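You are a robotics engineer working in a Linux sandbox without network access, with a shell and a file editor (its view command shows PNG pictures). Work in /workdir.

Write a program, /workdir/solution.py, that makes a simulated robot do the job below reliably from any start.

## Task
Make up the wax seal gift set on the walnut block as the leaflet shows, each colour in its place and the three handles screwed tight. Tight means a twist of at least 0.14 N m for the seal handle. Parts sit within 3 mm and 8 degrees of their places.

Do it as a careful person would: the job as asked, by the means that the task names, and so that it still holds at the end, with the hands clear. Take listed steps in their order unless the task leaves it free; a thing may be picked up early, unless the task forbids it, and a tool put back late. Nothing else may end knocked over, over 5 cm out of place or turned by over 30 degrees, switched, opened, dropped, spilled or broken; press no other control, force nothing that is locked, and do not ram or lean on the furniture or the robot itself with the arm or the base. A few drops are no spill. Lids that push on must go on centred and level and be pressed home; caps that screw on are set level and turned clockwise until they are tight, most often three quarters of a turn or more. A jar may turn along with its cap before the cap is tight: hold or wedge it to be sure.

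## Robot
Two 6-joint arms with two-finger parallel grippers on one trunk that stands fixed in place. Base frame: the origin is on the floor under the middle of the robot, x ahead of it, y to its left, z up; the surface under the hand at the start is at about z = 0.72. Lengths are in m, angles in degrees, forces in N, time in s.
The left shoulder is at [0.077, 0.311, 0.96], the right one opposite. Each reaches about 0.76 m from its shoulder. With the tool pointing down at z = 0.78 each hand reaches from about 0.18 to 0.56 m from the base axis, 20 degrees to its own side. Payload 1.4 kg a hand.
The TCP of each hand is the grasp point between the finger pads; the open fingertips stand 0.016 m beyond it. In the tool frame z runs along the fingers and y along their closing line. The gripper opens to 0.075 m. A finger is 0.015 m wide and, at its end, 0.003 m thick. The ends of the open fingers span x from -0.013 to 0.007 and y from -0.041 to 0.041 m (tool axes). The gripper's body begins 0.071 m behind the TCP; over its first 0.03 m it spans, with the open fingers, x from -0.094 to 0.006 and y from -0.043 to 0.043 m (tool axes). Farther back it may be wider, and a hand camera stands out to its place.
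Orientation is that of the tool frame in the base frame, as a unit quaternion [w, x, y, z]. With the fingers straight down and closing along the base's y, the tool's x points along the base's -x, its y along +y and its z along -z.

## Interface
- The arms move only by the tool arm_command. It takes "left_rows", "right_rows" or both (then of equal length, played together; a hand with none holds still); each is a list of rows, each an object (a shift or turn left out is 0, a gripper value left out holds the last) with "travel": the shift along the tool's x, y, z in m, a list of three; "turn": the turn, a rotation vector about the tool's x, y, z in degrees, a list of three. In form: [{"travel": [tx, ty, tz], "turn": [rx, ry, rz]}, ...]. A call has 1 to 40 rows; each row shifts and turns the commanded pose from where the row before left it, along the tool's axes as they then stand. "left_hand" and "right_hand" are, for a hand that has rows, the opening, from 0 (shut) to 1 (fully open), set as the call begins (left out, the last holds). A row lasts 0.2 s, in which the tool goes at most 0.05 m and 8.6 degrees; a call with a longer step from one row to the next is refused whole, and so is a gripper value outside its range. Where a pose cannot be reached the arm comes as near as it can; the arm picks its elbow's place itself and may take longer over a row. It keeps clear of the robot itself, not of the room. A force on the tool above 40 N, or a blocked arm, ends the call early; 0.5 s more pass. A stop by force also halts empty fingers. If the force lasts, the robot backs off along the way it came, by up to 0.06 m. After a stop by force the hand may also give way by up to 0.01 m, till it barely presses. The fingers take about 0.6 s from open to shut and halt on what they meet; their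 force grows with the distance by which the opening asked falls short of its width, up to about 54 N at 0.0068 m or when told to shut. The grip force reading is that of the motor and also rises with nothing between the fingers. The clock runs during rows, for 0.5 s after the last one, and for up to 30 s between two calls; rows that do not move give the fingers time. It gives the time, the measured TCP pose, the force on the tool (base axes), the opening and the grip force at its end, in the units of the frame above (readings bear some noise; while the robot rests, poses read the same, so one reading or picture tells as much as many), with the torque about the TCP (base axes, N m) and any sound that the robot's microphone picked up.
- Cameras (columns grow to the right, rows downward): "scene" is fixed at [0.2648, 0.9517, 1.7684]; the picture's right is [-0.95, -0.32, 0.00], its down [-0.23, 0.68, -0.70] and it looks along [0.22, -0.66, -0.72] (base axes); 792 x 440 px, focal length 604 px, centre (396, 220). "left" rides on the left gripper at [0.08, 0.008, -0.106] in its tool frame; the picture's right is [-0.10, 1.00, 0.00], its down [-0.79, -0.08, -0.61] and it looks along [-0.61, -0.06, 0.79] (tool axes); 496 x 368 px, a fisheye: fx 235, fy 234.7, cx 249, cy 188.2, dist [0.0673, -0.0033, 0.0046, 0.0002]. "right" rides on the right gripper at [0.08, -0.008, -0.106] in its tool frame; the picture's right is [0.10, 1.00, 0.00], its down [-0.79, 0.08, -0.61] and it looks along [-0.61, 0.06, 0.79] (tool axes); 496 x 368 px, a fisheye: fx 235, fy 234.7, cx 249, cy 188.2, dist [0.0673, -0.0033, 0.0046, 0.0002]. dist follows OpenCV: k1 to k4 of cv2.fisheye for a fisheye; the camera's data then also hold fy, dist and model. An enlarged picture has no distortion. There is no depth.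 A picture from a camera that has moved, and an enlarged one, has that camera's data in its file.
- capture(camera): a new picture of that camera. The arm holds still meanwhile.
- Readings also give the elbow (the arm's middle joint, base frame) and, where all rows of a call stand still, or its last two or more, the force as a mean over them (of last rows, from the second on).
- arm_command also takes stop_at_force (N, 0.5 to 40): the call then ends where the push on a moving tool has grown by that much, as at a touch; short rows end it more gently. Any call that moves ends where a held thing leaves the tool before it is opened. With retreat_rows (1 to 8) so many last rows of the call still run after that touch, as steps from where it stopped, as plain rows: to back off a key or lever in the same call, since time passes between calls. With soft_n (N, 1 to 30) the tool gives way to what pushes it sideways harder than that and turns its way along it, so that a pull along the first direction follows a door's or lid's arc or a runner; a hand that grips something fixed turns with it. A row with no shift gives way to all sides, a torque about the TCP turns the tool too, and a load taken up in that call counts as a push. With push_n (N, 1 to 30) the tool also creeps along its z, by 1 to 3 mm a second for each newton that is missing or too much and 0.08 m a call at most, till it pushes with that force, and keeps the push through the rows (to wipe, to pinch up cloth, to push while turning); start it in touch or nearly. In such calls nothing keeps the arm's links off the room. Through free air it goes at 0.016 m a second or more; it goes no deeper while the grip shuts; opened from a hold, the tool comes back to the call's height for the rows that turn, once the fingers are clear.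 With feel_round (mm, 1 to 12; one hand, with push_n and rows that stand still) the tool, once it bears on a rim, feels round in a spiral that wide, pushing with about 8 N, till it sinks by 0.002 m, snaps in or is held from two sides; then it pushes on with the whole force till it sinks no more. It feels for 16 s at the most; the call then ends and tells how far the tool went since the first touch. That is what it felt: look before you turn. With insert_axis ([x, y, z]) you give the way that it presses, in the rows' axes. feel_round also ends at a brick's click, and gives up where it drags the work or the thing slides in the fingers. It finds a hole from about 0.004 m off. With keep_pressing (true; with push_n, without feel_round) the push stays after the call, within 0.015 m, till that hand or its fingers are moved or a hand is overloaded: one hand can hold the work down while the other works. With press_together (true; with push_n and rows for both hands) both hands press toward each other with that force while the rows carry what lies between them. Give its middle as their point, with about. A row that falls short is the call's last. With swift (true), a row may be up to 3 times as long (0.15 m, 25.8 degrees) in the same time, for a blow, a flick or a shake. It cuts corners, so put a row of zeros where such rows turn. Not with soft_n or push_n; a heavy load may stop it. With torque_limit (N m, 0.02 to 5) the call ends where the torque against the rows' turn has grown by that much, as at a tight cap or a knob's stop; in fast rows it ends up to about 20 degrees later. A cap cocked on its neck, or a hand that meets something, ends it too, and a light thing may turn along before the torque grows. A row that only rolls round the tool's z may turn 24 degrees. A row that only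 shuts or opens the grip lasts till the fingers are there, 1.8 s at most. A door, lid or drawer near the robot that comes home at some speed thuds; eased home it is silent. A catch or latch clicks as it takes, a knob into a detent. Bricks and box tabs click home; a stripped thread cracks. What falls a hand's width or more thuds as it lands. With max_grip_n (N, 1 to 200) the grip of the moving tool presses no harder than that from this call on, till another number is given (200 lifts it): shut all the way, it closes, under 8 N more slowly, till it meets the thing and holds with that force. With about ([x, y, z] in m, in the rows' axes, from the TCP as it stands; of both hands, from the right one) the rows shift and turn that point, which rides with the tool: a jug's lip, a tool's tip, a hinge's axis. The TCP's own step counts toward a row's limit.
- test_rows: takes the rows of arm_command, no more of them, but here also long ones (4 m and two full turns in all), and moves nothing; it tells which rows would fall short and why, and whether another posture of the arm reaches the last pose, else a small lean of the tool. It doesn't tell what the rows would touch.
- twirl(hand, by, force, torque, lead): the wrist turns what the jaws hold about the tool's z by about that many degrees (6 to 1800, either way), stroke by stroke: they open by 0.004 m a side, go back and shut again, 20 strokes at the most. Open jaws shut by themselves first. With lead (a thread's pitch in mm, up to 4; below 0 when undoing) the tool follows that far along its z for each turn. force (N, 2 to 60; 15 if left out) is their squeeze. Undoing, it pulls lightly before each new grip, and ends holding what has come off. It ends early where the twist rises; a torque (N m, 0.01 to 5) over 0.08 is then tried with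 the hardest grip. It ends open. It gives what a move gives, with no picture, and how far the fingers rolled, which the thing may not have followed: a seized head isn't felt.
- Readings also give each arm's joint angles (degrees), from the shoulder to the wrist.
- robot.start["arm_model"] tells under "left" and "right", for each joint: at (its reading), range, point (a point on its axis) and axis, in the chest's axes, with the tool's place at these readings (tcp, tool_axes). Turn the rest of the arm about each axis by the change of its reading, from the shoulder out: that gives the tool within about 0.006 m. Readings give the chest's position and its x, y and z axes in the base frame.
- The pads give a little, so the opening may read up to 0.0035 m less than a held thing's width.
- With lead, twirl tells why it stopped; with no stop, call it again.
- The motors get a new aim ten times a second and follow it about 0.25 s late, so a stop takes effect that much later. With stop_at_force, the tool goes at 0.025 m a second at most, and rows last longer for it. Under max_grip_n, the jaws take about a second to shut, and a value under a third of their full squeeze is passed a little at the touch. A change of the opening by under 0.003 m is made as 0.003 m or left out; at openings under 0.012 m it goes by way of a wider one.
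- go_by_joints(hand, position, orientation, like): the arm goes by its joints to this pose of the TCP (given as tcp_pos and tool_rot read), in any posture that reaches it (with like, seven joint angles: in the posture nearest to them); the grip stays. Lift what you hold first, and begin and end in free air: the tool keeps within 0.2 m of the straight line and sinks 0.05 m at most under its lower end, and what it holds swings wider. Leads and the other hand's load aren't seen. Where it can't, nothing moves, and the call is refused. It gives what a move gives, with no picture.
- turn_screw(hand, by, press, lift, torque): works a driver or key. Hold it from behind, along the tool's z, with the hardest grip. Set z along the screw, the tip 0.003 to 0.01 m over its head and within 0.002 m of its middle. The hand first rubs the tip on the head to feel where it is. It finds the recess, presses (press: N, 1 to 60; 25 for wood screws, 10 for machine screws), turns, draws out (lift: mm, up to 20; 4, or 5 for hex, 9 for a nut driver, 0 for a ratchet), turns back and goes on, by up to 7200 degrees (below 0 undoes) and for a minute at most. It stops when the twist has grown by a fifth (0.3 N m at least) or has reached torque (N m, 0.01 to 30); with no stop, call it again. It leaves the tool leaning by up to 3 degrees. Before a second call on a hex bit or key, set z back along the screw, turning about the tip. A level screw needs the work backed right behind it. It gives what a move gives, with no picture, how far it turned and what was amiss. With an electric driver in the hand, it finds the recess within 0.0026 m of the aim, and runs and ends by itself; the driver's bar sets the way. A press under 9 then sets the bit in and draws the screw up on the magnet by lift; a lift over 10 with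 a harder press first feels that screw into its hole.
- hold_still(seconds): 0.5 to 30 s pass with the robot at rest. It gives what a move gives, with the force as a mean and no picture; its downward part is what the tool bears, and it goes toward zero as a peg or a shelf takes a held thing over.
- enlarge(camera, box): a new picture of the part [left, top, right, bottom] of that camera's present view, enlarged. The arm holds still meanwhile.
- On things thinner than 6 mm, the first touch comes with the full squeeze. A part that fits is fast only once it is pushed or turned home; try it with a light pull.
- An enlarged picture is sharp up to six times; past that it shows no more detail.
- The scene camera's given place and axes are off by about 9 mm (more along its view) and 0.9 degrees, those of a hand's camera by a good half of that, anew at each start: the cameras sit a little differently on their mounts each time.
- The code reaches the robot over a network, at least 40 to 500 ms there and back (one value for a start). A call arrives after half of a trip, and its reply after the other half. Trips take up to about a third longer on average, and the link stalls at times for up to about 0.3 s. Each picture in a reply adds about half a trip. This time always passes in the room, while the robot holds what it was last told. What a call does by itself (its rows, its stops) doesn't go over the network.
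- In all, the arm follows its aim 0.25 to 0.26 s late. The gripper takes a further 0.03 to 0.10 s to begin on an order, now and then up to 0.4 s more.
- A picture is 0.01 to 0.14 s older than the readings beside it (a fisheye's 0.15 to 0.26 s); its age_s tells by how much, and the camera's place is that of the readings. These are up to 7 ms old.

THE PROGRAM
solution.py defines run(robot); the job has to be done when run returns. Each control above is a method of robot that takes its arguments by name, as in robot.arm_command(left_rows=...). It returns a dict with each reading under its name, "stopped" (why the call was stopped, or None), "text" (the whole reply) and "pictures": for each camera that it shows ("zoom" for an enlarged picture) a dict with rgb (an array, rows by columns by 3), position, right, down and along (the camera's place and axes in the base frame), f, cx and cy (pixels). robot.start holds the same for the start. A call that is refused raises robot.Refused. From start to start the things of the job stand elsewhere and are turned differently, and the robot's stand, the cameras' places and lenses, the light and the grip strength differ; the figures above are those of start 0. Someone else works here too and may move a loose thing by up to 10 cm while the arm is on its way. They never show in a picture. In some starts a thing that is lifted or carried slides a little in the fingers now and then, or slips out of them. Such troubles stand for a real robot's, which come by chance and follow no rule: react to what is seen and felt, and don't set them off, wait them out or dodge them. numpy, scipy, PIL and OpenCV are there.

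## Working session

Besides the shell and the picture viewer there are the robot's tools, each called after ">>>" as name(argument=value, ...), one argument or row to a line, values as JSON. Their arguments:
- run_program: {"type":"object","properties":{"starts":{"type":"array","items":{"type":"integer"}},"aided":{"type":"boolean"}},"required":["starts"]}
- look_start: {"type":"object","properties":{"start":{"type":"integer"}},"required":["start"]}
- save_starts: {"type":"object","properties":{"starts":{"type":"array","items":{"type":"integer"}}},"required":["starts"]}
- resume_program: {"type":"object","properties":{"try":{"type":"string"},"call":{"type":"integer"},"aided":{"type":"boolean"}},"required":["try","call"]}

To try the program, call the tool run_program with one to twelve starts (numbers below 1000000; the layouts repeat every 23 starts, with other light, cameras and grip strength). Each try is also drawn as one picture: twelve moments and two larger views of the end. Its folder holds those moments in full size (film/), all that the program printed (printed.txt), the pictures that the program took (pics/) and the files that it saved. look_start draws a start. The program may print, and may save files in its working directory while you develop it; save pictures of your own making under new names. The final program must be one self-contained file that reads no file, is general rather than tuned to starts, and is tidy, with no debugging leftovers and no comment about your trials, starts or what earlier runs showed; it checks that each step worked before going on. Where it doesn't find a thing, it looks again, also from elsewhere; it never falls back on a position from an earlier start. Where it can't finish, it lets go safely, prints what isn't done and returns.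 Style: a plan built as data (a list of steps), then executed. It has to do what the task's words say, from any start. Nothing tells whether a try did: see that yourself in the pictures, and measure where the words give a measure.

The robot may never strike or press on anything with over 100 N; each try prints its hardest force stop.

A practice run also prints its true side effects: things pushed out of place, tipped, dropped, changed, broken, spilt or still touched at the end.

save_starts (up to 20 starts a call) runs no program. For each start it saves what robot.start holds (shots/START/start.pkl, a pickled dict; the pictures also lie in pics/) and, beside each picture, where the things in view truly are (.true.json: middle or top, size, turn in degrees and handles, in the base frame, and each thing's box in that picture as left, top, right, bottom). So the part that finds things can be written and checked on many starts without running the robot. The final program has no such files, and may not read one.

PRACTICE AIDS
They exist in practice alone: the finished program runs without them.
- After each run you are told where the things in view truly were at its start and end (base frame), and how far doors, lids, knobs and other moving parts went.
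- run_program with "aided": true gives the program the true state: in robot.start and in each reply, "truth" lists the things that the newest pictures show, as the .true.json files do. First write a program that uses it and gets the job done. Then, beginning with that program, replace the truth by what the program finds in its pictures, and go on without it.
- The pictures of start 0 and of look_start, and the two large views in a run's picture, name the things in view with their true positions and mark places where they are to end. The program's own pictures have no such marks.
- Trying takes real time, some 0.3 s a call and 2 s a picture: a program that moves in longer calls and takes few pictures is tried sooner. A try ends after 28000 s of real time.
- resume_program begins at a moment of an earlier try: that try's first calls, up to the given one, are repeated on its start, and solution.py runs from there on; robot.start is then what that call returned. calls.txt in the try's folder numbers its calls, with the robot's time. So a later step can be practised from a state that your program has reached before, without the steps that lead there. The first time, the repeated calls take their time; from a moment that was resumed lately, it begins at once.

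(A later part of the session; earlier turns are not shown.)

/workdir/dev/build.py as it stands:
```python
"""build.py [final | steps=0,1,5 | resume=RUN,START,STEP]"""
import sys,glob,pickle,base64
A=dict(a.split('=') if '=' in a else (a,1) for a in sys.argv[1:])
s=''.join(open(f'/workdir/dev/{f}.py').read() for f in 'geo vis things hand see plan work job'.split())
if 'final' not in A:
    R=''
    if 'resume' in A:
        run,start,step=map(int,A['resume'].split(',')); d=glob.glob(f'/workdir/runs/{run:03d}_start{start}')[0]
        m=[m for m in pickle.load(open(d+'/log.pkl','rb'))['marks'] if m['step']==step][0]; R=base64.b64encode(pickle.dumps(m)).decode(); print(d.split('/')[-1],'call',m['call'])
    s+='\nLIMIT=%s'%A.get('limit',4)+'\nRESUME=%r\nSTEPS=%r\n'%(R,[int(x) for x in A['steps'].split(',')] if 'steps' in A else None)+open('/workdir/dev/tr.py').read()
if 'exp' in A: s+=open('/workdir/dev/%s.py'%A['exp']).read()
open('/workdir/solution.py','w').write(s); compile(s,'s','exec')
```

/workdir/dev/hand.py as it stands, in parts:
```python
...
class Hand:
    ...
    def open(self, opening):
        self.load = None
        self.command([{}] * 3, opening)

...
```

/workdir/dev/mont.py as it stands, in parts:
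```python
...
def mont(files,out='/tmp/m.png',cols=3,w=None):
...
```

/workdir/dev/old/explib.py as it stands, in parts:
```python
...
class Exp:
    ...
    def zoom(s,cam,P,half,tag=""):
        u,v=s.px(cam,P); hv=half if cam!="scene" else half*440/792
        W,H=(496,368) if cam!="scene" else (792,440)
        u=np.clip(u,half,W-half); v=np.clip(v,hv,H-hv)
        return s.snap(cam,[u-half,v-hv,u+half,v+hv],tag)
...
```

```bash
cd /workdir/dev && cat geo.py vis.py && python3 build.py final && wc /workdir/solution.py && OMP_NUM_THREADS=1 timeout 500 python3 c62.py 2>&1 | tail -5
```

```text
from collections import Counter, namedtuple
from contextlib import suppress
from dataclasses import dataclass
from functools import cache, cached_property
from itertools import product

import cv2
import numpy as np
from scipy.interpolate import interp1d
from scipy.spatial import ConvexHull
from scipy.spatial.transform import Rotation

# ---------------------------------------------------------------- geometry

MM = 0.001
X, Y, Z = np.eye(3)


def unit(v):
    v = np.asarray(v, float)
    return v / np.maximum(np.linalg.norm(v, axis=-1, keepdims=True), 1e-12)


def length(v):
    return np.linalg.norm(v, axis=-1)


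def shift(p):
    T = np.eye(4)
    T[:3, 3] = p
    return T


def frame(R, p=(0, 0, 0)):
    T = shift(p)
    T[:3, :3] = R
    return T


def turn(vector, about=(0, 0, 0)):
    """Rotation by a vector in degrees about a point."""
    R = cv2.Rodrigues(np.radians(np.asarray(vector, float)))[0]
    return frame(R, about - R @ about)


def turn_of(T):
    return Rotation.from_matrix(T[:3, :3]).as_rotvec(degrees=True)


def inv(T):
    return np.linalg.inv(T)


def apply(T, points):
    return np.asarray(points) @ T[:3, :3].T + T[:3, 3]


def angle(a, b):
    return np.degrees(np.arccos(np.clip(unit(a) @ unit(b), -1, 1)))


def bearing(v):
    return np.degrees(np.arctan2(v[1], v[0]))


def swing(a, b):
    """Rotation vector of the shortest turn from direction a to direction b."""
    return unit(np.cross(a, b) + 1e-9 * X) * angle(a, b)


def offset(A, B):
    """What takes pose A to pose B: a rotation vector and a shift, in the axes that both are given in."""
    return turn_of(B @ inv(A)), B[:3, 3] - A[:3, 3]


def nudged(T, rotation, travel):
    """Poses turned about their own origins and shifted."""
    moved = turn(rotation) @ T
    moved[..., :3, 3] = T[..., :3, 3] + travel
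    return moved


def alike(T, other, mm, degrees):
    """Which poses are near another one."""
    trace = (T[..., :3, :3] * other[:3, :3]).sum((-1, -2))
    return (length(T[..., :3, 3] - other[:3, 3]) < mm * MM) & (trace > 1 + 2 * np.cos(np.radians(degrees)))


def polygon(sides, inner, phase=0.0):
    a = np.radians(phase + (np.arange(sides) + 0.5) * 360 / sides)
    return inner / np.cos(np.pi / sides) * np.stack([np.cos(a), np.sin(a)], 1)


def rectangle(x, y):
    return np.array([[x, y], [-x, y], [-x, -y], [x, -y]]) / 2


def ring(outline, z):
    return np.c_[outline, np.full(len(outline), z)]


def spread(A, B, gap):
    """Points about a gap apart on the segments A-B, and the segment of each."""
    count = np.maximum(1, np.round(length(B - A) / gap)).astype(int)
    index = np.repeat(np.arange(len(A)), count)
    part = (np.arange(count.sum()) - np.repeat(np.cumsum(count) - count, count) + 0.5) / count[index]
    return A[index] + (B - A)[index] * part[:, None], index


class Solid:
    """A convex body, whose square edges may be rounded."""

    def __init__(self, corners, rounding=0.0):
        hull, self.rounding = ConvexHull(corners), rounding
        self.corners = hull.points[hull.vertices]
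        self.planes = hull.equations[np.unique(hull.equations.round(5) + 0.0, axis=0, return_index=True)[1]]
        face = np.repeat(np.arange(len(hull.simplices)), 3)
        k = np.tile(np.arange(3), len(hull.simplices))
        other = hull.neighbors[face, k]
        bend = (hull.equations[face, :3] * hull.equations[other, :3]).sum(1)
        keep = (face < other) & (bend < 0.9999)
        self.ends = [hull.points[hull.simplices[face, (k + i) % 3]][keep] for i in (1, 2)]
        self.sides = hull.equations[face[keep]], hull.equations[other[keep]]
        self.sharp = bend[keep] < 0.6
        self.middle = self.corners.mean(0)
        self.radius = length(self.corners - self.middle).max()

    def distance(self, points):
        return (points @ self.planes[:, :3].T + self.planes[:, 3]).max(-1)

    def entry(self, eye, points):
        """How far from the eye to each point the line of sight enters the body (inf where it misses)."""
        start = self.planes @ np.r_[eye, 1]
        slope = (points - eye) @ self.planes[:, :3].T + 1e-12
        t = -start / slope
        enter, leave = np.where(slope < 0, t, 0).max(1), np.where(slope > 0, t, np.inf).min(1)
        return np.where(enter < leave, enter, np.inf)

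    def edges(self, eye, gap):
        """Points on the edges that face the eye, their directions, and which of them lie on the outline."""
        first, second = (side @ np.r_[eye, 1] > 0 for side in self.sides)
        keep = (first != second) | (first & self.sharp)
        A, B = (end[keep] for end in self.ends)
        points, i = spread(A, B, gap * np.clip(length(B - A) / (30 * MM), 1, 3))
        along = unit(B - A)[i]
        along *= np.sign((np.cross(points - eye, along) * (self.middle - points)).sum(1))[:, None]
        inward, outline = unit(np.cross(points - eye, along)), (first != second)[keep][i]
        cut = sum(abs((side[keep][i, :3] * inward).sum(1)) for side in self.sides) - 1
        return points + inward * (self.rounding * outline * cut)[:, None], along, outline


def prism(outline, low, high, rounding=0.0):
    return Solid(np.r_[ring(outline, low), ring(outline, high)] * MM, rounding * MM)


def lathe(*profile, sides=28):
    return Solid(np.concatenate([ring(polygon(sides, r), z) for z, r in profile]) * MM)


def box(low, high, rounding=0.0):
    return Solid(np.array(np.meshgrid(*zip(low, high))).reshape(3, -1).T * MM, rounding * MM)


class Shape:
    """A rigid thing made of convex bodies."""

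    def __init__(self, *solids):
        self.solids = solids
        self.corners = np.concatenate([s.corners for s in solids])
        self.middle = np.r_[self.corners[:, :2].mean(0), (self.corners[:, 2].min() + self.corners[:, 2].max()) / 2]
        self.radius = length(self.corners - self.middle).max()

    @cached_property
    def surface(self):
        """Points a few millimetres apart all over the thing."""
        points = [self.corners]
        for solid in self.solids:
            steps = [np.linspace(a, b, int((b - a) / (3.5 * MM)) + 2) for a, b in zip(solid.corners.min(0), solid.corners.max(0))]
            grid = np.array(list(product(*steps)))
            depth = grid @ solid.planes[:, :3].T + solid.planes[:, 3]
            onto = grid - solid.planes[depth.argmax(1), :3] * depth.max(1, keepdims=True)
            points.append(onto[(abs(depth.max(1)) < 2 * MM) & (solid.distance(onto) < 0.2 * MM)])
        return np.concatenate(points)

    def distance(self, points):
        return np.min([s.distance(points) for s in self.solids], 0)

    def entry(self, eye, points):
        return np.min([s.entry(eye, points) for s in self.solids], 0)

    def edges(self, eye, gap):
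        """Visible edge points; along an outline the thing lies to the right in the picture."""
        found = []
        for solid in self.solids:
            points, along, outline = solid.edges(eye, gap)
            beside = points - 0.2 * MM * unit(np.cross(points - eye, along))
            entry = np.min([np.full(len(points), np.inf)]
                           + [s.entry(eye, beside) for s in self.solids if s is not solid], 0)
            keep = (entry > 1.005) & (np.isinf(entry) | (entry > 1.02) | ~outline)
            found.append((points[keep], along[keep], (outline & np.isinf(entry))[keep]))
        return [np.concatenate(x) for x in zip(*found)]


def concealed(eye, points, things):
    """Which points lie behind one of the things, which are shapes at poses."""
    hidden = np.zeros(len(points), bool)
    for shape, T in things:
        back = inv(T)
        hidden |= shape.entry(apply(back, eye), apply(back, points)) < 0.99
    return hidden


# ---------------------------------------------------------------- pictures

GAMMA = 1.5
TONES = np.float32([[0.3, 2, 0], [0.5, -2, 1.5], [0.2, 0, -1.5]]) / GAMMA

# Where each colour lies in the plane of red over green and green over blue.
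PALETTE = {
    "plain": [(0, 0.05), (0.3, 0.4), (0.55, 0.55), (0.62, 0.65), (0.65, 0.3), (1.0, 0.35), (-0.1, 0.15)],
    "red": [(2.1, 0.05), (1.65, 0.05), (1.7, 0.35)],
    "green": [(-1.1, 0.5), (-0.85, 0.45), (-0.58, 0.3), (-0.45, 0.62), (-0.1, 0.65)],
    "blue": [(-0.6, -0.72), (-0.35, -0.45), (-0.05, -0.48)],
    "purple": [(0.9, -0.85), (0.65, -0.6), (0.95, -0.58)],
    "teal": [(-1.25, 0), (-0.8, 0)],
    "pink": [(1.05, -0.17), (0.8, -0.1)],
    "gold": [(0.5, 1.55), (0.5, 1.1), (0.2, 0.95), (0.8, 1.3), (1.05, 1.9)],
}


@cache
def nearness(colour, faded):
    """A table over the colour plane: 1 where this colour is the nearest by far, 0 where another is.

    A faded colour, as glare leaves it, has only to be told from the plain ones."""
    grid = np.dstack(np.meshgrid(*[np.arange(-2.5, 2.5, 0.05)] * 2))
    own, others = PALETTE[colour], [spot for name in PALETTE if name != colour for spot in PALETTE[name]]
    if faded:
        own, others = np.r_[own, np.array(own[:2]) * 0.5, np.array(own[:1]) * 0.3], PALETTE["plain"] + PALETTE["gold"]
    own, others = (length(grid[:, :, None] - np.array(spots)).min(2) for spots in (own, others))
    return np.clip(0.5 + 2 * (others - own), 0, 1).astype(np.float32)


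def sample(image, pixels):
    grid = pixels.astype(np.float32).reshape(len(pixels), -1, 2)
    values = cv2.remap(image, grid, None, cv2.INTER_LINEAR, borderMode=cv2.BORDER_REPLICATE)
    return values.reshape(pixels.shape[:-1] + image.shape[2:])


class View:
    """An enlarged picture. tone holds log brightness, red over green and green over blue."""

    def __init__(self, picture, pose):
        self.rgb, self.pose, self.shows_block = picture["rgb"], pose, False
        self.f, self.centre = picture["f"], np.array([picture["cx"], picture["cy"]]) - 0.5
        self.light = cv2.GaussianBlur((self.rgb.astype(np.float32) + 15) ** GAMMA, (0, 0), 0.8)
        self.tone = np.log(self.light) @ TONES
        self.outline = cache(self.outline)

    @property
    def eye(self):
        return self.pose[:3, 3]

    def likeness(self, colour, faded=False):
        bright = self.tone[..., 0]
        if colour == "pale":
            return np.clip(2 * (bright - np.percentile(bright, 25) - 0.15), 0, 1)
        if colour == "cork":
            return np.clip(3 * (self.tone[..., 1] + self.tone[..., 2] - 0.45), 0, 1)
        if colour == "white":
            tint = length(self.tone[..., 1:] - np.float32([0.1, 0.15]))
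            return np.clip(5 * (bright - np.median(bright) - 0.15), 0, 1) * np.clip(2.7 - 9 * tint, 0, 1)
        like = sample(nearness(colour, faded and colour != "gold"), (self.tone[..., 1:] + 2.5) / 0.05)
        glare = (self.rgb[..., 1] > 225) * (self.tone[..., 1] < 0.15) * np.clip(0.5 + 2 * self.tone[..., 2], 0, 1)
        return np.maximum(like, glare) if colour == "gold" else like

    def outline(self, colour):
        """What lies inside the outline of a part of this colour, brass included; a tea light's cup has none of its own."""
        return None if colour == "white" else np.maximum(self.likeness(colour, faded=True), self.likeness("gold"))

    def pixels(self, points):
        local = (points - self.eye) @ self.pose[:3, :3]
        return local[..., :2] / np.maximum(local[..., 2:], 1e-3) * self.f + self.centre

    def rays(self, pixels):
        flat = (np.asarray(pixels, float) - self.centre) / self.f
        return unit(np.concatenate([flat, np.ones_like(flat[..., :1])], -1) @ self.pose[:3, :3].T)

    def on_level(self, pixels, z):
        rays = self.rays(pixels)
        return self.eye + rays * (z - self.eye[2]) / np.minimum(rays[..., 2:], -1e-3)

    def shows(self, pixels, border=3):
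        return ((pixels > border) & (pixels < np.array(self.rgb.shape[1::-1]) - 1 - border)).all(-1)

    def hidden(self, points, things):
        return concealed(self.eye, points, things)


def edge_marks(view, shape, T, likeness, blockers, span):
    """Looks across every visible edge of a shape for steps in the picture.

    It gives points on the edges, how their pixels go across as they move, and the places and weights of the steps."""
    gap = max(0.6 * MM, 5 * length(T[:3, 3] - view.eye) / view.f)
    points, along, outline = shape.edges(apply(inv(T), view.eye), gap)
    points, along = apply(T, points), along @ T[:3, :3].T
    pixels = view.pixels(points)
    keep = view.shows(pixels)
    keep[keep] = ~view.hidden(points[keep], blockers)
    if keep.sum() < 12:
        return None
    points, along, outline, pixels = points[keep], along[keep], outline[keep], pixels[keep]
    tangent = unit(view.pixels(points + 1e-4 * along) - pixels)
    normal = tangent[:, ::-1] * [-1, 1]
    steps = np.arange(-np.ceil(span) - 4, np.ceil(span) + 5)
    line = pixels[:, None] + steps[:, None] * normal[:, None]
    light = np.mean([sample(view.light, line + k * tangent[:, None]) for k in (-2, 0, 2)], 0)
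    change = length((light[:, 2:] - light[:, :-2]) / cv2.blur(light, (11, 1))[:, 1:-1] @ TONES)
    before, peak, after = change[:, 2:-4], change[:, 3:-3], change[:, 4:-2]
    place = steps[4:-4] + 0.5 * np.clip((before - after) / np.minimum(before - 2 * peak + after, -1e-6), -1, 1)
    weight = (peak >= before) * (peak > after) * peak ** 2 / (peak ** 2 + 0.07 ** 2) * (peak > 0.025)
    if likeness is not None:
        like = sample(likeness, line)
        inside, outside = like[:, 7:-1], like[:, 1:-7]
        weight = weight * np.where(outline[:, None], np.clip(0.2 + 0.3 * inside + inside - outside, 0.03, 1), 0.7)
    local = (points - view.eye) @ view.pose[:3, :3]
    pull = np.c_[normal, -(normal * local[:, :2]).sum(1) / local[:, 2]] * view.f / local[:, 2:]
    return points, pull @ view.pose[:3, :3].T, place, weight


def met(place, weight):
    return (weight * np.exp(-0.5 * (place / 1.2) ** 2)).max(1)


def fit(view, shape, T, turns, shifts, blockers, likeness=None, span=12.0, expected=None, pivot=None):
    """Moves a shape till its edges lie on the picture's, and tells what share of them do.

    turns (degrees, about the pivot) and shifts (mm) tell how far it is likely to be from the expected pose:
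    one number, one for each axis, or three directions as columns."""
    pivot = shift(shape.middle if pivot is None else pivot)
    expected = (T if expected is None else expected) @ pivot
    turns, shifts = (np.array(v) if np.ndim(v) == 2 else np.eye(3) * v for v in (turns, shifts))
    widths = [span * 0.6 ** i for i in range(12) if span * 0.6 ** i > 1.2] + [1.0, 0.8]
    for width in widths:
        marks = edge_marks(view, shape, T, likeness, blockers, 2.5 * width)
        if marks is None:
            return T, 0.0
        points, pull, place, weight = marks
        J = np.c_[np.cross(points - (T @ pivot)[:3, 3], pull) @ np.radians(turns), pull @ shifts * MM]
        rotation, travel = offset(T @ pivot, expected)
        home = np.r_[inv(turns) @ rotation, inv(shifts) @ travel / MM]
        step = np.zeros(6)
        for _ in range(4):
            near = weight * np.exp(-0.5 * ((place - (J @ step)[:, None]) / width) ** 2)
            total = near.sum(1) + 1e-9
            trust = total / (total + 0.15) / (2.0 * width) ** 2
            target = (near * place).sum(1) / total
            step = np.linalg.solve(J.T @ (J * trust[:, None]) + np.eye(6), J.T @ (trust * target) + home)
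        T = nudged(T @ pivot, turns @ step[:3], shifts @ step[3:] * MM) @ inv(pivot)
    return T, float(met(place - (J @ step)[:, None], weight).mean())
 1940 12793 98871 /workdir/solution.py
20
the teal handle stays out of reach
68
```

```bash
cd /workdir/dev && mkdir -p old/v045 && cp geo.py vis.py things.py hand.py see.py plan.py work.py job.py old/v045/ && cp ../solution.py old/final045.py && df -h /workdir | tail -1
```

```text
/dev/vda        252G  7.6G   74G  10% /
```

>>> run_program(
  starts=[200,201,202,203,204,205,206,207,208,209],
)

```text
start 200: the program ran to its end; ended at 1810 s after 1061 calls; force stops 0; side effects: none; picture: runs/045_start200/film.png
truly, at the start (base frame, m): square seal die middle [0.669, 0.001, 0.741], turned 178.0 degrees; hexagonal seal die middle [0.483, -0.119, 0.741], turned 158.0 degrees; triangular seal die middle [0.454, 0.09, 0.741], turned 171.0 degrees; sealing wax stick middle [0.562, 0.358, 0.736], turned 88.0 degrees; sealing wax stick middle [0.679, 0.336, 0.736], turned 12.0 degrees; sealing wax stick middle [0.634, 0.428, 0.736], turned -94.0 degrees; sealing wax stick middle [0.423, 0.22, 0.726], turned 13.0 degrees; tea light middle [0.542, 0.255, 0.737], turned 90.0 degrees; seal handle middle [0.418, -0.24, 0.732], turned -174.0 degrees; seal handle middle [0.508, -0.248, 0.741], turned 170.0 degrees; seal handle middle [0.473, -0.297, 0.739], turned -17.0 degrees; folded blue t-shirt middle [0.34, -0.697, 0.751], turned -89.0 degrees; folded blue t-shirt middle [0.344, -0.704, 0.73], turned -91.0 degrees; round stamp middle [0.51, -0.62, 0.736], turned -90.0 degrees
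truly, at the end (base frame, m): square seal die middle [0.603, 0.035, 0.753], turned 177.0 degrees; hexagonal seal die middle [0.603, -0.025, 0.753], turned -154.0 degrees; triangular seal die middle [0.532, 0.03, 0.753], turned 148.0 degrees; sealing wax stick middle [0.567, 0.18, 0.748], turned 90.0 degrees; sealing wax stick middle [0.568, 0.15, 0.748], turned -90.0 degrees; sealing wax stick middle [0.566, 0.12, 0.748], turned -90.0 degrees; sealing wax stick middle [0.567, 0.09, 0.748], turned -90.0 degrees; tea light middle [0.531, -0.024, 0.749], turned 44.0 degrees; seal handle middle [0.603, 0.035, 0.795], turned 155.0 degrees; seal handle middle [0.603, -0.025, 0.795], turned -123.0 degrees; seal handle middle [0.535, 0.035, 0.795], turned -162.0 degrees; folded blue t-shirt middle [0.34, -0.697, 0.751], turned -89.0 degrees; folded blue t-shirt middle [0.344, -0.704, 0.73], turned -91.0 degrees; round stamp middle [0.51, -0.62, 0.736], turned -90.0 degrees

start 201: the program ran to its end; ended at 1793 s after 859 calls; force stops 0; side effects: none; picture: runs/045_start201/film.png
truly, at the start (base frame, m): square seal die middle [0.403, -0.121, 0.741], turned 28.0 degrees; hexagonal seal die middle [0.381, -0.298, 0.732], turned -17.0 degrees; triangular seal die middle [0.458, -0.315, 0.732], turned 100.0 degrees; sealing wax stick middle [0.43, 0.366, 0.736], turned -130.0 degrees; sealing wax stick middle [0.383, 0.151, 0.734], turned 149.0 degrees; sealing wax stick middle [0.508, 0.462, 0.733], turned 132.0 degrees; sealing wax stick middle [0.377, 0.463, 0.727], turned -85.0 degrees; tea light middle [0.611, 0.392, 0.737], turned 40.0 degrees; seal handle middle [0.292, -0.17, 0.732], turned 151.0 degrees; seal handle middle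 [0.484, -0.187, 0.741], turned -158.0 degrees; seal handle middle [0.655, -0.222, 0.732], turned 87.0 degrees; walnut gift block middle [0.515, 0.075, 0.738], turned -90.0 degrees; seal set kit board middle [0.515, 0.075, 0.732], turned -90.0 degrees
truly, at the end (base frame, m): square seal die middle [0.552, 0.034, 0.753], turned -3.0 degrees; hexagonal seal die middle [0.552, -0.026, 0.753], turned 85.0 degrees; triangular seal die middle [0.482, 0.03, 0.753], turned 148.0 degrees; sealing wax stick middle [0.517, 0.179, 0.748], turned -90.0 degrees; sealing wax stick middle [0.517, 0.149, 0.748], turned -90.0 degrees; sealing wax stick middle [0.517, 0.119, 0.748], turned 90.0 degrees; sealing wax stick middle [0.517, 0.089, 0.748], turned -90.0 degrees; tea light middle [0.48, -0.023, 0.749], turned -45.0 degrees; seal handle middle [0.552, 0.034, 0.795], turned 25.0 degrees; seal handle middle [0.552, -0.026, 0.795], turned -146.0 degrees; seal handle middle [0.484, 0.034, 0.795], turned -150.0 degrees; round stamp middle [0.46, -0.62, 0.736], turned -90.0 degrees; folded blue t-shirt middle [0.29, -0.697, 0.751], turned -89.0 degrees; folded blue t-shirt middle [0.294, -0.704, 0.73], turned -91.0 degrees

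start 202: the program ran to its end; ended at 1578 s after 900 calls; force stops 0; side effects: none; picture: runs/045_start202/film.png
truly, at the start (base frame, m): square seal die middle [0.381, 0.0, 0.736], turned -7.0 degrees; hexagonal seal die middle [0.65, -0.05, 0.732], turned -88.0 degrees; triangular seal die middle [0.649, -0.263, 0.732], turned 56.0 degrees; sealing wax stick middle [0.377, 0.298, 0.727], turned -9.0 degrees; sealing wax stick middle [0.465, 0.265, 0.736], turned -94.0 degrees; sealing wax stick middle [0.452, 0.453, 0.735], turned 146.0 degrees; sealing wax stick middle [0.504, 0.348, 0.736], turned 150.0 degrees; tea light middle [0.61, 0.314, 0.737], turned -49.0 degrees; seal handle middle [0.516, -0.241, 0.745], turned 177.0 degrees; seal handle middle [0.429, -0.134, 0.741], turned -162.0 degrees; seal handle middle [0.524, -0.199, 0.743], turned 168.0 degrees; folded blue t-shirt middle [0.29, -0.697, 0.751], turned -89.0 degrees; round stamp middle [0.46, -0.62, 0.736], turned -90.0 degrees; folded blue t-shirt middle [0.294, -0.704, 0.73], turned -91.0 degrees; walnut gift block middle [0.515, 0.075, 0.738], turned -90.0 degrees; seal set kit board middle [0.515, 0.075, 0.732], turned -90.0 degrees
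truly, at the end (base frame, m): square seal die middle [0.553, 0.035, 0.753], turned -93.0 degrees; hexagonal seal die middle [0.553, -0.025, 0.753], turned -95.0 degrees; triangular seal die middle [0.482, 0.031, 0.753], turned 148.0 degrees; sealing wax stick middle [0.518, 0.18, 0.748], turned -90.0 degrees; sealing wax stick middle [0.517, 0.151, 0.748], turned -90.0 degrees; sealing wax stick middle [0.518, 0.121, 0.748], turned 90.0 degrees; sealing wax stick middle [0.518, 0.09, 0.748], turned 90.0 degrees; tea light middle [0.482, -0.023, 0.749], turned -122.0 degrees; seal handle middle [0.553, 0.035, 0.795], turned -129.0 degrees; seal handle middle [0.553, -0.025, 0.795], turned -134.0 degrees; seal handle middle [0.485, 0.035, 0.795], turned 157.0 degrees; round stamp middle [0.46, -0.62, 0.736], turned -90.0 degrees; folded blue t-shirt middle [0.29, -0.697, 0.751], turned -89.0 degrees; folded blue t-shirt middle [0.294, -0.704, 0.73], turned -91.0 degrees
Setback on the way to the green stick in slot 2: the fingers have missed the green stick

start 203: the program ran to its end; ended at 1758 s after 999 calls; force stops 0; side effects: none; picture: runs/045_start203/film.png
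truly, at the start (base frame, m): square seal die middle [0.429, -0.091, 0.732], turned -104.0 degrees; hexagonal seal die middle [0.683, -0.186, 0.741], turned -75.0 degrees; triangular seal die middle [0.477, -0.23, 0.741], turned -89.0 degrees; sealing wax stick middle [0.605, 0.468, 0.733], turned 164.0 degrees; sealing wax stick middle [0.551, 0.271, 0.736], turned 77.0 degrees; sealing wax stick middle [0.548, 0.457, 0.735], turned 174.0 degrees; sealing wax stick middle [0.572, 0.333, 0.736], turned 88.0 degrees; tea light middle [0.637, 0.275, 0.737], turned 20.0 degrees; seal handle middle [0.577, -0.123, 0.745], turned -141.0 degrees; seal handle middle [0.392, 0.048, 0.732], turned 22.0 degrees; seal handle middle [0.488, -0.303, 0.736], turned -51.0 degrees; folded blue t-shirt middle [0.34, -0.697, 0.751], turned -89.0 degrees; folded blue t-shirt middle [0.344, -0.704, 0.73], turned -91.0 degrees; round stamp middle [0.51, -0.62, 0.736], turned -90.0 degrees
truly, at the end (base frame, m): square seal die middle [0.603, 0.035, 0.753], turned -93.0 degrees; hexagonal seal die middle [0.603, -0.025, 0.753], turned -35.0 degrees; triangular seal die middle [0.54, 0.034, 0.753], turned -92.0 degrees; sealing wax stick middle [0.566, 0.18, 0.748], turned 90.0 degrees; sealing wax stick middle [0.567, 0.149, 0.748], turned 90.0 degrees; sealing wax stick middle [0.568, 0.119, 0.748], turned 90.0 degrees; sealing wax stick middle [0.568, 0.09, 0.748], turned 90.0 degrees; tea light middle [0.53, -0.024, 0.749], turned -30.0 degrees; seal handle middle [0.603, 0.035, 0.795], turned -118.0 degrees; seal handle middle [0.603, -0.025, 0.795], turned -171.0 degrees; seal handle middle [0.535, 0.035, 0.795], turned -122.0 degrees; folded blue t-shirt middle [0.34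, -0.697, 0.751], turned -89.0 degrees; folded blue t-shirt middle [0.344, -0.704, 0.73], turned -91.0 degrees; round stamp middle [0.51, -0.62, 0.736], turned -90.0 degrees

start 204: the program ran to its end; ended at 1537 s after 855 calls; force stops 0; side effects: none; picture: runs/045_start204/film.png
truly, at the start (base frame, m): square seal die middle [0.379, -0.369, 0.732], turned 26.0 degrees; hexagonal seal die middle [0.386, -0.127, 0.738], turned 125.0 degrees; triangular seal die middle [0.525, -0.136, 0.741], turned 180.0 degrees; sealing wax stick middle [0.599, 0.271, 0.736], turned -126.0 degrees; sealing wax stick middle [0.401, 0.157, 0.736], turned -9.0 degrees; sealing wax stick middle [0.399, 0.327, 0.736], turned 70.0 degrees; sealing wax stick middle [0.485, 0.269, 0.736], turned 87.0 degrees; tea light middle [0.398, 0.414, 0.728], turned -69.0 degrees; seal handle middle [0.645, -0.144, 0.738], turned -24.0 degrees; seal handle middle [0.365, -0.282, 0.732], turned 172.0 degrees; seal handle middle [0.602, -0.224, 0.741], turned 24.0 degrees; walnut gift block middle [0.515, 0.025, 0.738], turned -90.0 degrees; seal set kit board middle [0.515, 0.025, 0.732], turned -90.0 degrees
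truly, at the end (base frame, m): square seal die middle [0.552, -0.014, 0.753], turned -3.0 degrees; hexagonal seal die middle [0.552, -0.074, 0.753], turned -35.0 degrees; triangular seal die middle [0.489, -0.014, 0.753], turned -92.0 degrees; sealing wax stick middle [0.516, 0.132, 0.748], turned -90.0 degrees; sealing wax stick middle [0.516, 0.101, 0.748], turned 90.0 degrees; sealing wax stick middle [0.517, 0.072, 0.748], turned 90.0 degrees; sealing wax stick middle [0.517, 0.042, 0.748], turned 90.0 degrees; tea light middle [0.479, -0.072, 0.749], turned -82.0 degrees; seal handle middle [0.552, -0.014, 0.795], turned -153.0 degrees; seal handle middle [0.552, -0.074, 0.795], turned 108.0 degrees; seal handle middle [0.484, -0.014, 0.795], turned -155.0 degrees; round stamp middle [0.46, -0.67, 0.736], turned -90.0 degrees; folded blue t-shirt middle [0.29, -0.747, 0.751], turned -89.0 degrees; folded blue t-shirt middle [0.294, -0.754, 0.73], turned -91.0 degrees

start 205: the program ran to its end; ended at 1830 s after 1013 calls; force stops 1, the hardest at 40 N; side effects: none; picture: runs/045_start205/film.png
truly, at the start (base frame, m): square seal die middle [0.379, -0.146, 0.736], turned -85.0 degrees; hexagonal seal die middle [0.645, -0.264, 0.738], turned -84.0 degrees; triangular seal die middle [0.509, -0.373, 0.741], turned 92.0 degrees; sealing wax stick middle [0.377, 0.215, 0.734], turned 123.0 degrees; sealing wax stick middle [0.418, 0.313, 0.727], turned 89.0 degrees; sealing wax stick middle [0.549, 0.169, 0.736], turned 7.0 degrees; sealing wax stick middle [0.384, -0.054, 0.734], turned -25.0 degrees; tea light middle [0.38, 0.026, 0.733], turned -3.0 degrees; seal handle middle [0.336, -0.343, 0.732], turned -10.0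 degrees; seal handle middle [0.531, -0.251, 0.744], turned -119.0 degrees; seal handle middle [0.632, -0.118, 0.743], turned -54.0 degrees; walnut gift block middle [0.515, -0.075, 0.738], turned -90.0 degrees; seal set kit board middle [0.515, -0.075, 0.732], turned -90.0 degrees
truly, at the end (base frame, m): square seal die middle [0.552, -0.114, 0.753], turned -3.0 degrees; hexagonal seal die middle [0.552, -0.174, 0.753], turned -94.0 degrees; triangular seal die middle [0.481, -0.118, 0.753], turned 148.0 degrees; sealing wax stick middle [0.517, 0.03, 0.748], turned 90.0 degrees; sealing wax stick middle [0.517, 0.001, 0.748], turned 90.0 degrees; sealing wax stick middle [0.517, -0.03, 0.748], turned 90.0 degrees; sealing wax stick middle [0.517, -0.059, 0.748], turned -90.0 degrees; tea light middle [0.481, -0.172, 0.749], turned -55.0 degrees; seal handle middle [0.552, -0.114, 0.795], turned -175.0 degrees; seal handle middle [0.552, -0.174, 0.795], turned -166.0 degrees; seal handle middle [0.484, -0.114, 0.795], turned -150.0 degrees; round stamp middle [0.46, -0.77, 0.736], turned -90.0 degrees; folded blue t-shirt middle [0.29, -0.847, 0.751], turned -89.0 degrees
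truly, parts that move: embossing roller carrier plate slides from 0 (shut) to 250 (open) mm: 0 at the start, 0 to 0 on the way, 0 at the end
Setback on the way to the green stick in slot 2: the green stick has slipped
Setback on the way to the pink handle tight on the hexagonal die: the right arm was stopped: stopped in row 12 (right hand): the force on the tool passed its limit at 40 N (the readings are from after the stop); the commanded pose is now the measured one

start 206: the program ran to its end; ended at 1511 s after 886 calls; force stops 0; side effects: none; picture: runs/045_start206/film.png
truly, at the start (base frame, m): square seal die middle [0.644, -0.204, 0.739], turned 54.0 degrees; hexagonal seal die middle [0.65, -0.374, 0.737], turned 77.0 degrees; triangular seal die middle [0.372, -0.284, 0.734], turned 46.0 degrees; sealing wax stick middle [0.457, 0.232, 0.736], turned -33.0 degrees; sealing wax stick middle [0.538, 0.226, 0.736], turned -23.0 degrees; sealing wax stick middle [0.452, 0.354, 0.727], turned 88.0 degrees; sealing wax stick middle [0.381, 0.069, 0.734], turned -132.0 degrees; tea light middle [0.609, 0.295, 0.737], turned 23.0 degrees; seal handle middle [0.489, -0.251, 0.741], turned 176.0 degrees; seal handle middle [0.386, -0.173, 0.736], turned -177.0 degrees; seal handle middle [0.309, -0.096, 0.732], turned -158.0 degrees; walnut gift block middle [0.515, -0.025, 0.738], turned -90.0 degrees; seal set kit board middle [0.515, -0.025, 0.732], turned -90.0 degrees
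truly, at the end (base frame, m): square seal die middle [0.552, -0.064, 0.753], turned 87.0 degrees; hexagonal seal die middle [0.552, -0.124, 0.753], turned 145.0 degrees; triangular seal die middle [0.482, -0.068, 0.753], turned 148.0 degrees; sealing wax stick middle [0.516, 0.081, 0.748], turned -90.0 degrees; sealing wax stick middle [0.516, 0.051, 0.748], turned -90.0 degrees; sealing wax stick middle [0.516, 0.021, 0.748], turned 90.0 degrees; sealing wax stick middle [0.517, -0.009, 0.748], turned 90.0 degrees; tea light middle [0.48, -0.123, 0.749], turned -8.0 degrees; seal handle middle [0.552, -0.064, 0.795], turned -97.0 degrees; seal handle middle [0.552, -0.124, 0.795], turned -135.0 degrees; seal handle middle [0.484, -0.064, 0.795], turned 115.0 degrees; round stamp middle [0.46, -0.72, 0.736], turned -90.0 degrees; folded blue t-shirt middle [0.29, -0.797, 0.751], turned -89.0 degrees; folded blue t-shirt middle [0.294, -0.804, 0.73], turned -91.0 degrees

start 207: the program ran to its end; ended at 1882 s after 1053 calls; force stops 1, the hardest at 40 N; side effects: none; picture: runs/045_start207/film.png
truly, at the start (base frame, m): square seal die middle [0.613, -0.254, 0.741], turned 72.0 degrees; hexagonal seal die middle [0.413, -0.155, 0.741], turned 159.0 degrees; triangular seal die middle [0.627, -0.07, 0.741], turned -99.0 degrees; sealing wax stick middle [0.577, 0.241, 0.736], turned 92.0 degrees; sealing wax stick middle [0.608, 0.33, 0.736], turned 32.0 degrees; sealing wax stick middle [0.516, 0.423, 0.726], turned -143.0 degrees; sealing wax stick middle [0.456, 0.225, 0.736], turned -112.0 degrees; tea light middle [0.399, 0.154, 0.737], turned -70.0 degrees; seal handle middle [0.459, -0.295, 0.741], turned -10.0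 degrees; seal handle middle [0.646, -0.311, 0.736], turned 4.0 degrees; seal handle middle [0.503, -0.213, 0.743], turned -177.0 degrees; folded blue t-shirt middle [0.29, -0.747, 0.751], turned -89.0 degrees; folded blue t-shirt middle [0.294, -0.754, 0.73], turned -91.0 degrees; round stamp middle [0.46, -0.67, 0.736], turned -90.0 degrees
truly, at the end (base frame, m): square seal die middle [0.553, -0.016, 0.753], turned 87.0 degrees; hexagonal seal die middle [0.553, -0.076, 0.753], turned 86.0 degrees; triangular seal die middle [0.49, -0.016, 0.753], turned -92.0 degrees; sealing wax stick middle [0.517, 0.128, 0.748], turned 90.0 degrees; sealing wax stick middle [0.516, 0.099, 0.748], turned 90.0 degrees; sealing wax stick middle [0.517, 0.069, 0.748], turned 90.0 degrees; sealing wax stick middle [0.518, 0.039, 0.748], turned -90.0 degrees; tea light middle [0.48, -0.073, 0.749], turned 68.0 degrees; seal handle middle [0.553, -0.016, 0.795], turned 160.0 degrees; seal handle middle [0.553, -0.076, 0.795], turned -140.0 degrees; seal handle middle [0.485, -0.016, 0.795], turned -124.0 degrees; round stamp middle [0.46, -0.67, 0.736], turned -90.0 degrees; folded blue t-shirt middle [0.29, -0.747, 0.751], turned -89.0 degrees; folded blue t-shirt middle [0.294, -0.754, 0.73], turned -91.0 degrees
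Setback on the way to the blue stick in slot 3: the fingers have missed the blue stick
Setback on the way to the tea light in the round pocket: the left arm was stopped: stopped in row 16 (left hand): the force on the tool passed its limit at 40 N (the readings are from after the stop); the commanded pose is now the measured one

start 208: the program ran to its end; ended at 1531 s after 812 calls; force stops 0; side effects: none; picture: runs/045_start208/film.png
truly, at the start (base frame, m): square seal die middle [0.631, -0.363, 0.732], turned 136.0 degrees; hexagonal seal die middle [0.61, -0.279, 0.741], turned 50.0 degrees; triangular seal die middle [0.489, -0.151, 0.741], turned 179.0 degrees; sealing wax stick middle [0.498, 0.31, 0.736], turned -87.0 degrees; sealing wax stick middle [0.562, 0.378, 0.736], turned -173.0 degrees; sealing wax stick middle [0.442, 0.223, 0.736], turned -170.0 degrees; sealing wax stick middle [0.378, 0.399, 0.727], turned -4.0 degrees; tea light middle [0.546, 0.237, 0.737], turned 45.0 degrees; seal handle middle [0.389, -0.137, 0.738], turned 148.0 degrees; seal handle middle [0.377, -0.281, 0.734], turned -155.0 degrees; seal handle middle [0.499, -0.348, 0.738], turned -130.0 degrees; walnut gift block middle [0.515, 0.025, 0.738], turned -90.0 degrees; seal set kit board middle [0.515, 0.025, 0.732], turned -90.0 degrees; folded blue t-shirt middle [0.29, -0.747, 0.751], turned -89.0 degrees; round stamp middle [0.46, -0.67, 0.736], turned -90.0 degrees; folded blue t-shirt middle [0.294, -0.754, 0.73], turned -91.0 degrees
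truly, at the end (base frame, m): square seal die middle [0.552, -0.014, 0.753], turned 177.0 degrees; hexagonal seal die middle [0.552, -0.074, 0.753], turned 86.0 degrees; triangular seal die middle [0.489, -0.014, 0.753], turned -92.0 degrees; sealing wax stick middle [0.517, 0.132, 0.748], turned -90.0 degrees; sealing wax stick middle [0.517, 0.102, 0.748], turned 90.0 degrees; sealing wax stick middle [0.516, 0.071, 0.748], turned -90.0 degrees; sealing wax stick middle [0.517, 0.041, 0.748], turned -90.0 degrees; tea light middle [0.481, -0.072, 0.749], turned 7.0 degrees; seal handle middle [0.552, -0.014, 0.795], turned -129.0 degrees; seal handle middle [0.552, -0.074, 0.795], turned -118.0 degrees; seal handle middle [0.484, -0.014, 0.795], turned -106.0 degrees; round stamp middle [0.46, -0.67, 0.736], turned -90.0 degrees; folded blue t-shirt middle [0.29, -0.747, 0.751], turned -89.0 degrees; folded blue t-shirt middle [0.294, -0.754, 0.73], turned -91.0 degrees

start 209: the program ran to its end; ended at 1567 s after 916 calls; force stops 0; side effects: none; picture: runs/045_start209/film.png
truly, at the start (base frame, m): square seal die middle [0.562, -0.317, 0.732], turned 47.0 degrees; hexagonal seal die middle [0.378, 0.039, 0.732], turned 120.0 degrees; triangular seal die middle [0.404, -0.108, 0.741], turned -34.0 degrees; sealing wax stick middle [0.571, 0.436, 0.736], turned -179.0 degrees; sealing wax stick middle [0.522, 0.311, 0.736], turned -4.0 degrees; sealing wax stick middle [0.633, 0.368, 0.736], turned 178.0 degrees; sealing wax stick middle [0.595, 0.267, 0.736], turned 59.0 degrees; tea light middle [0.453, 0.321, 0.737], turned 14.0 degrees; seal handle middle [0.662, -0.19, 0.735], turned 126.0 degrees; seal handle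 middle [0.648, -0.296, 0.738], turned -75.0 degrees; seal handle middle [0.441, -0.217, 0.741], turned -113.0 degrees; walnut gift block middle [0.515, 0.075, 0.738], turned -90.0 degrees; seal set kit board middle [0.515, 0.075, 0.732], turned -90.0 degrees
truly, at the end (base frame, m): square seal die middle [0.553, 0.035, 0.753], turned 87.0 degrees; hexagonal seal die middle [0.553, -0.025, 0.753], turned 85.0 degrees; triangular seal die middle [0.49, 0.035, 0.753], turned -92.0 degrees; sealing wax stick middle [0.517, 0.179, 0.748], turned 90.0 degrees; sealing wax stick middle [0.517, 0.149, 0.748], turned -90.0 degrees; sealing wax stick middle [0.518, 0.12, 0.748], turned -90.0 degrees; sealing wax stick middle [0.518, 0.09, 0.748], turned 90.0 degrees; tea light middle [0.481, -0.024, 0.749], turned -126.0 degrees; seal handle middle [0.553, 0.035, 0.795], turned 129.0 degrees; seal handle middle [0.553, -0.025, 0.795], turned -104.0 degrees; seal handle middle [0.485, 0.035, 0.795], turned -76.0 degrees; round stamp middle [0.46, -0.62, 0.736], turned -90.0 degrees; folded blue t-shirt middle [0.29, -0.697, 0.751], turned -89.0 degrees; folded blue t-shirt middle [0.294, -0.704, 0.73], turned -91.0 degrees
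Setback on the way to the square die in the square pocket: the square die has slipped
```

```bash
cd /workdir/runs; ls 045_start205 045_start205/film; python3 - <<'E'
from PIL import Image
im=Image.open('/workdir/runs/045_start205/film.png'); print(im.size)
E
cat /workdir/dev/fp.py; grep -n -i "stop" 045_start205/calls.txt | head; grep -n -i "stop" 045_start207/calls.txt | head -30; head -5 045_start205/calls.txt
```

```text
045_start205:
calls.txt
film
film.png
pics
printed.txt
solution.py

045_start205/film:
00_0s.png
01_56s.png
02_100s.png
03_178s.png
04_282s.png
05_440s.png
06_608s.png
07_844s.png
08_1047s.png
09_1289s.png
10_1512s.png
11_1830s.png
(1280, 1000)
"""fp.py RUN START lo hi [cols w]: pictures of a final-build run by call number"""
import sys,glob; from mont import mont
from PIL import Image, ImageDraw; import numpy as np
d='/workdir/runs/%03d_start%s'%(int(sys.argv[1]),sys.argv[2]); lo,hi=int(sys.argv[3]),int(sys.argv[4])
C=[int(l.split()[0]) for l in open(d+'/calls.txt') if 'enlarge' in l]
F=sorted(glob.glob(d+'/pics/*zoom.png'),key=lambda f:int(f.split('/')[-1].split('_')[0])); ims=[]
for c,f in zip(C[::-1],F[::-1]):
    if lo<=c<=hi:
        im=Image.open(f).convert('RGB').resize((520,520)); ImageDraw.Draw(im).text((3,15),str(c),fill=(255,0,0)); ims.append(np.array(im))
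print(len(C),len(F),len(ims)); mont(ims[::-1],cols=int(sys.argv[5]) if len(sys.argv)>5 else 5,w=int(sys.argv[6]) if len(sys.argv)>6 else None)
1 4.2 s arm_command
2 5.2 s arm_command
3 7.5 s arm_command
4 8.4 s arm_command
5 8.6 s enlarge
```

View /workdir/runs/045_start205/film.png

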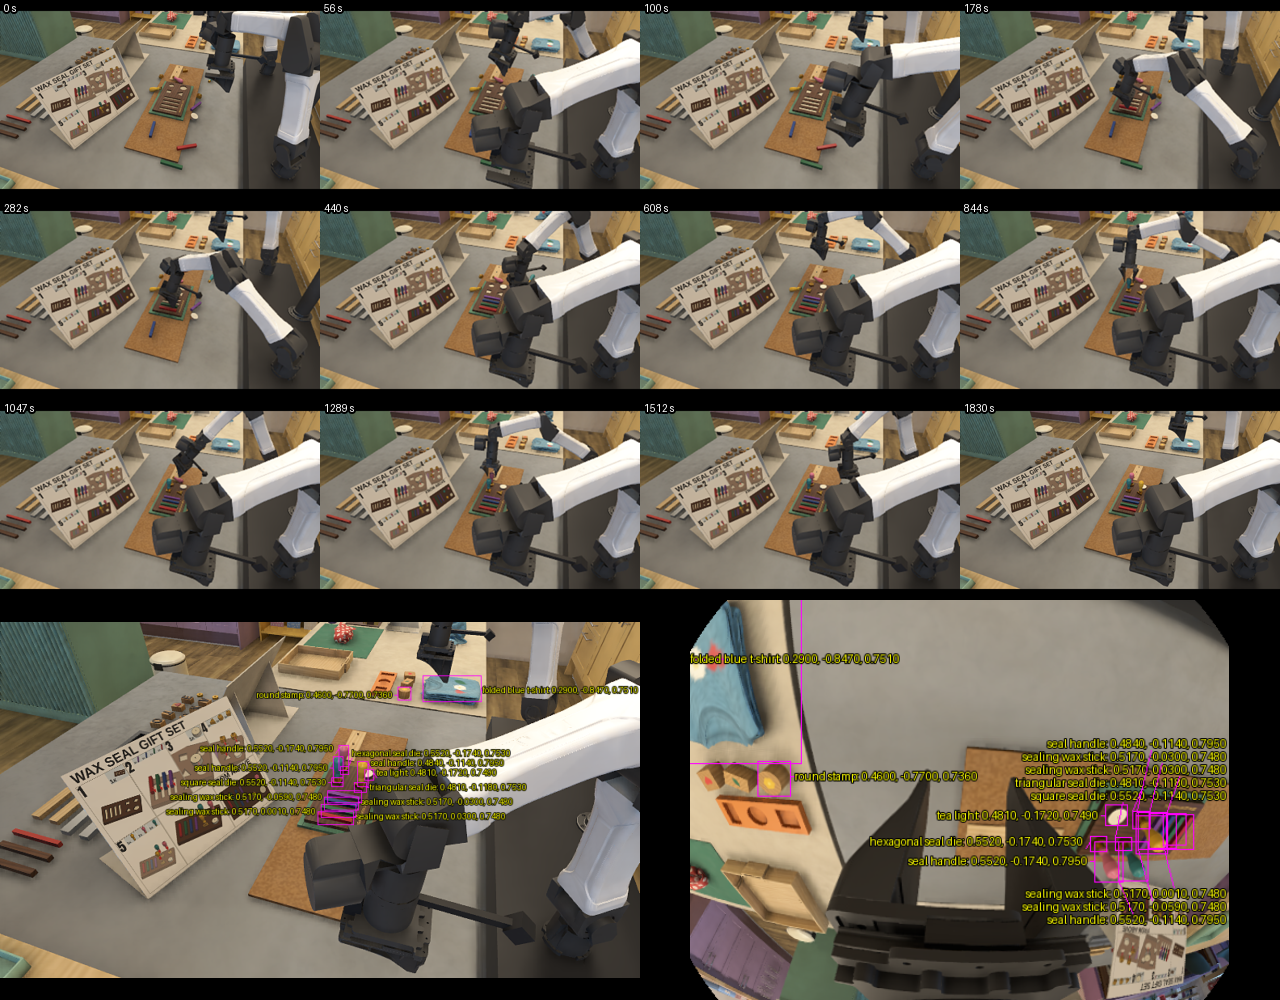

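```bash
cd /workdir/dev && cat > endv.py <<'E'
"""endv.py RUN: the last two close-ups of each start"""
import sys,glob; from mont import mont
from PIL import Image, ImageDraw; import numpy as np
ims=[]
for d in sorted(glob.glob('/workdir/runs/%03d_start*'%int(sys.argv[1]))):
    F=sorted(glob.glob(d+'/pics/*zoom.png'),key=lambda f:int(f.split('/')[-1].split('_')[0]))
    for f in F[-2:]:
        im=Image.open(f).convert('RGB').resize((400,400)); ImageDraw.Draw(im).text((3,15),d.split('start')[-1],fill=(255,255,0)); ims.append(np.array(im))
mont(ims,cols=5,w=320)
E
python3 endv.py 45; cat mont.py
```

```text
import sys
from PIL import Image, ImageDraw
def mont(files,out='/tmp/m.png',cols=3,w=None):
    ims=[Image.open(f).convert('RGB') if isinstance(f,str) else Image.fromarray(f) for f in files]
    if w: ims=[i.resize((w,int(i.height*w/i.width)),Image.LANCZOS) for i in ims]
    W=max(i.width for i in ims); H=max(i.height for i in ims)
    cols=min(cols,len(ims)); rows=(len(ims)+cols-1)//cols
    m=Image.new('RGB',(W*cols,H*rows))
    for k,i in enumerate(ims):
        m.paste(i,((k%cols)*W,(k//cols)*H))
        ImageDraw.Draw(m).text(((k%cols)*W+3,(k//cols)*H+3),files[k].split('/')[-1] if isinstance(files[k],str) else str(k),fill=(255,255,0))
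    m.save(out)
if __name__=='__main__':
    import glob
    d=glob.glob(f'/workdir/runs/{int(sys.argv[1]):03d}_*')[0]
    fs=[]
    for a in sys.argv[2].split(','):
        fs+=sorted(glob.glob(f'{d}/pics/{int(a):03d}_*.png'))
    mont(fs,cols=int(sys.argv[3]) if len(sys.argv)>3 else 3,w=int(sys.argv[4]) if len(sys.argv)>4 else None,out=sys.argv[5] if len(sys.argv)>5 else '/tmp/m.png')
```

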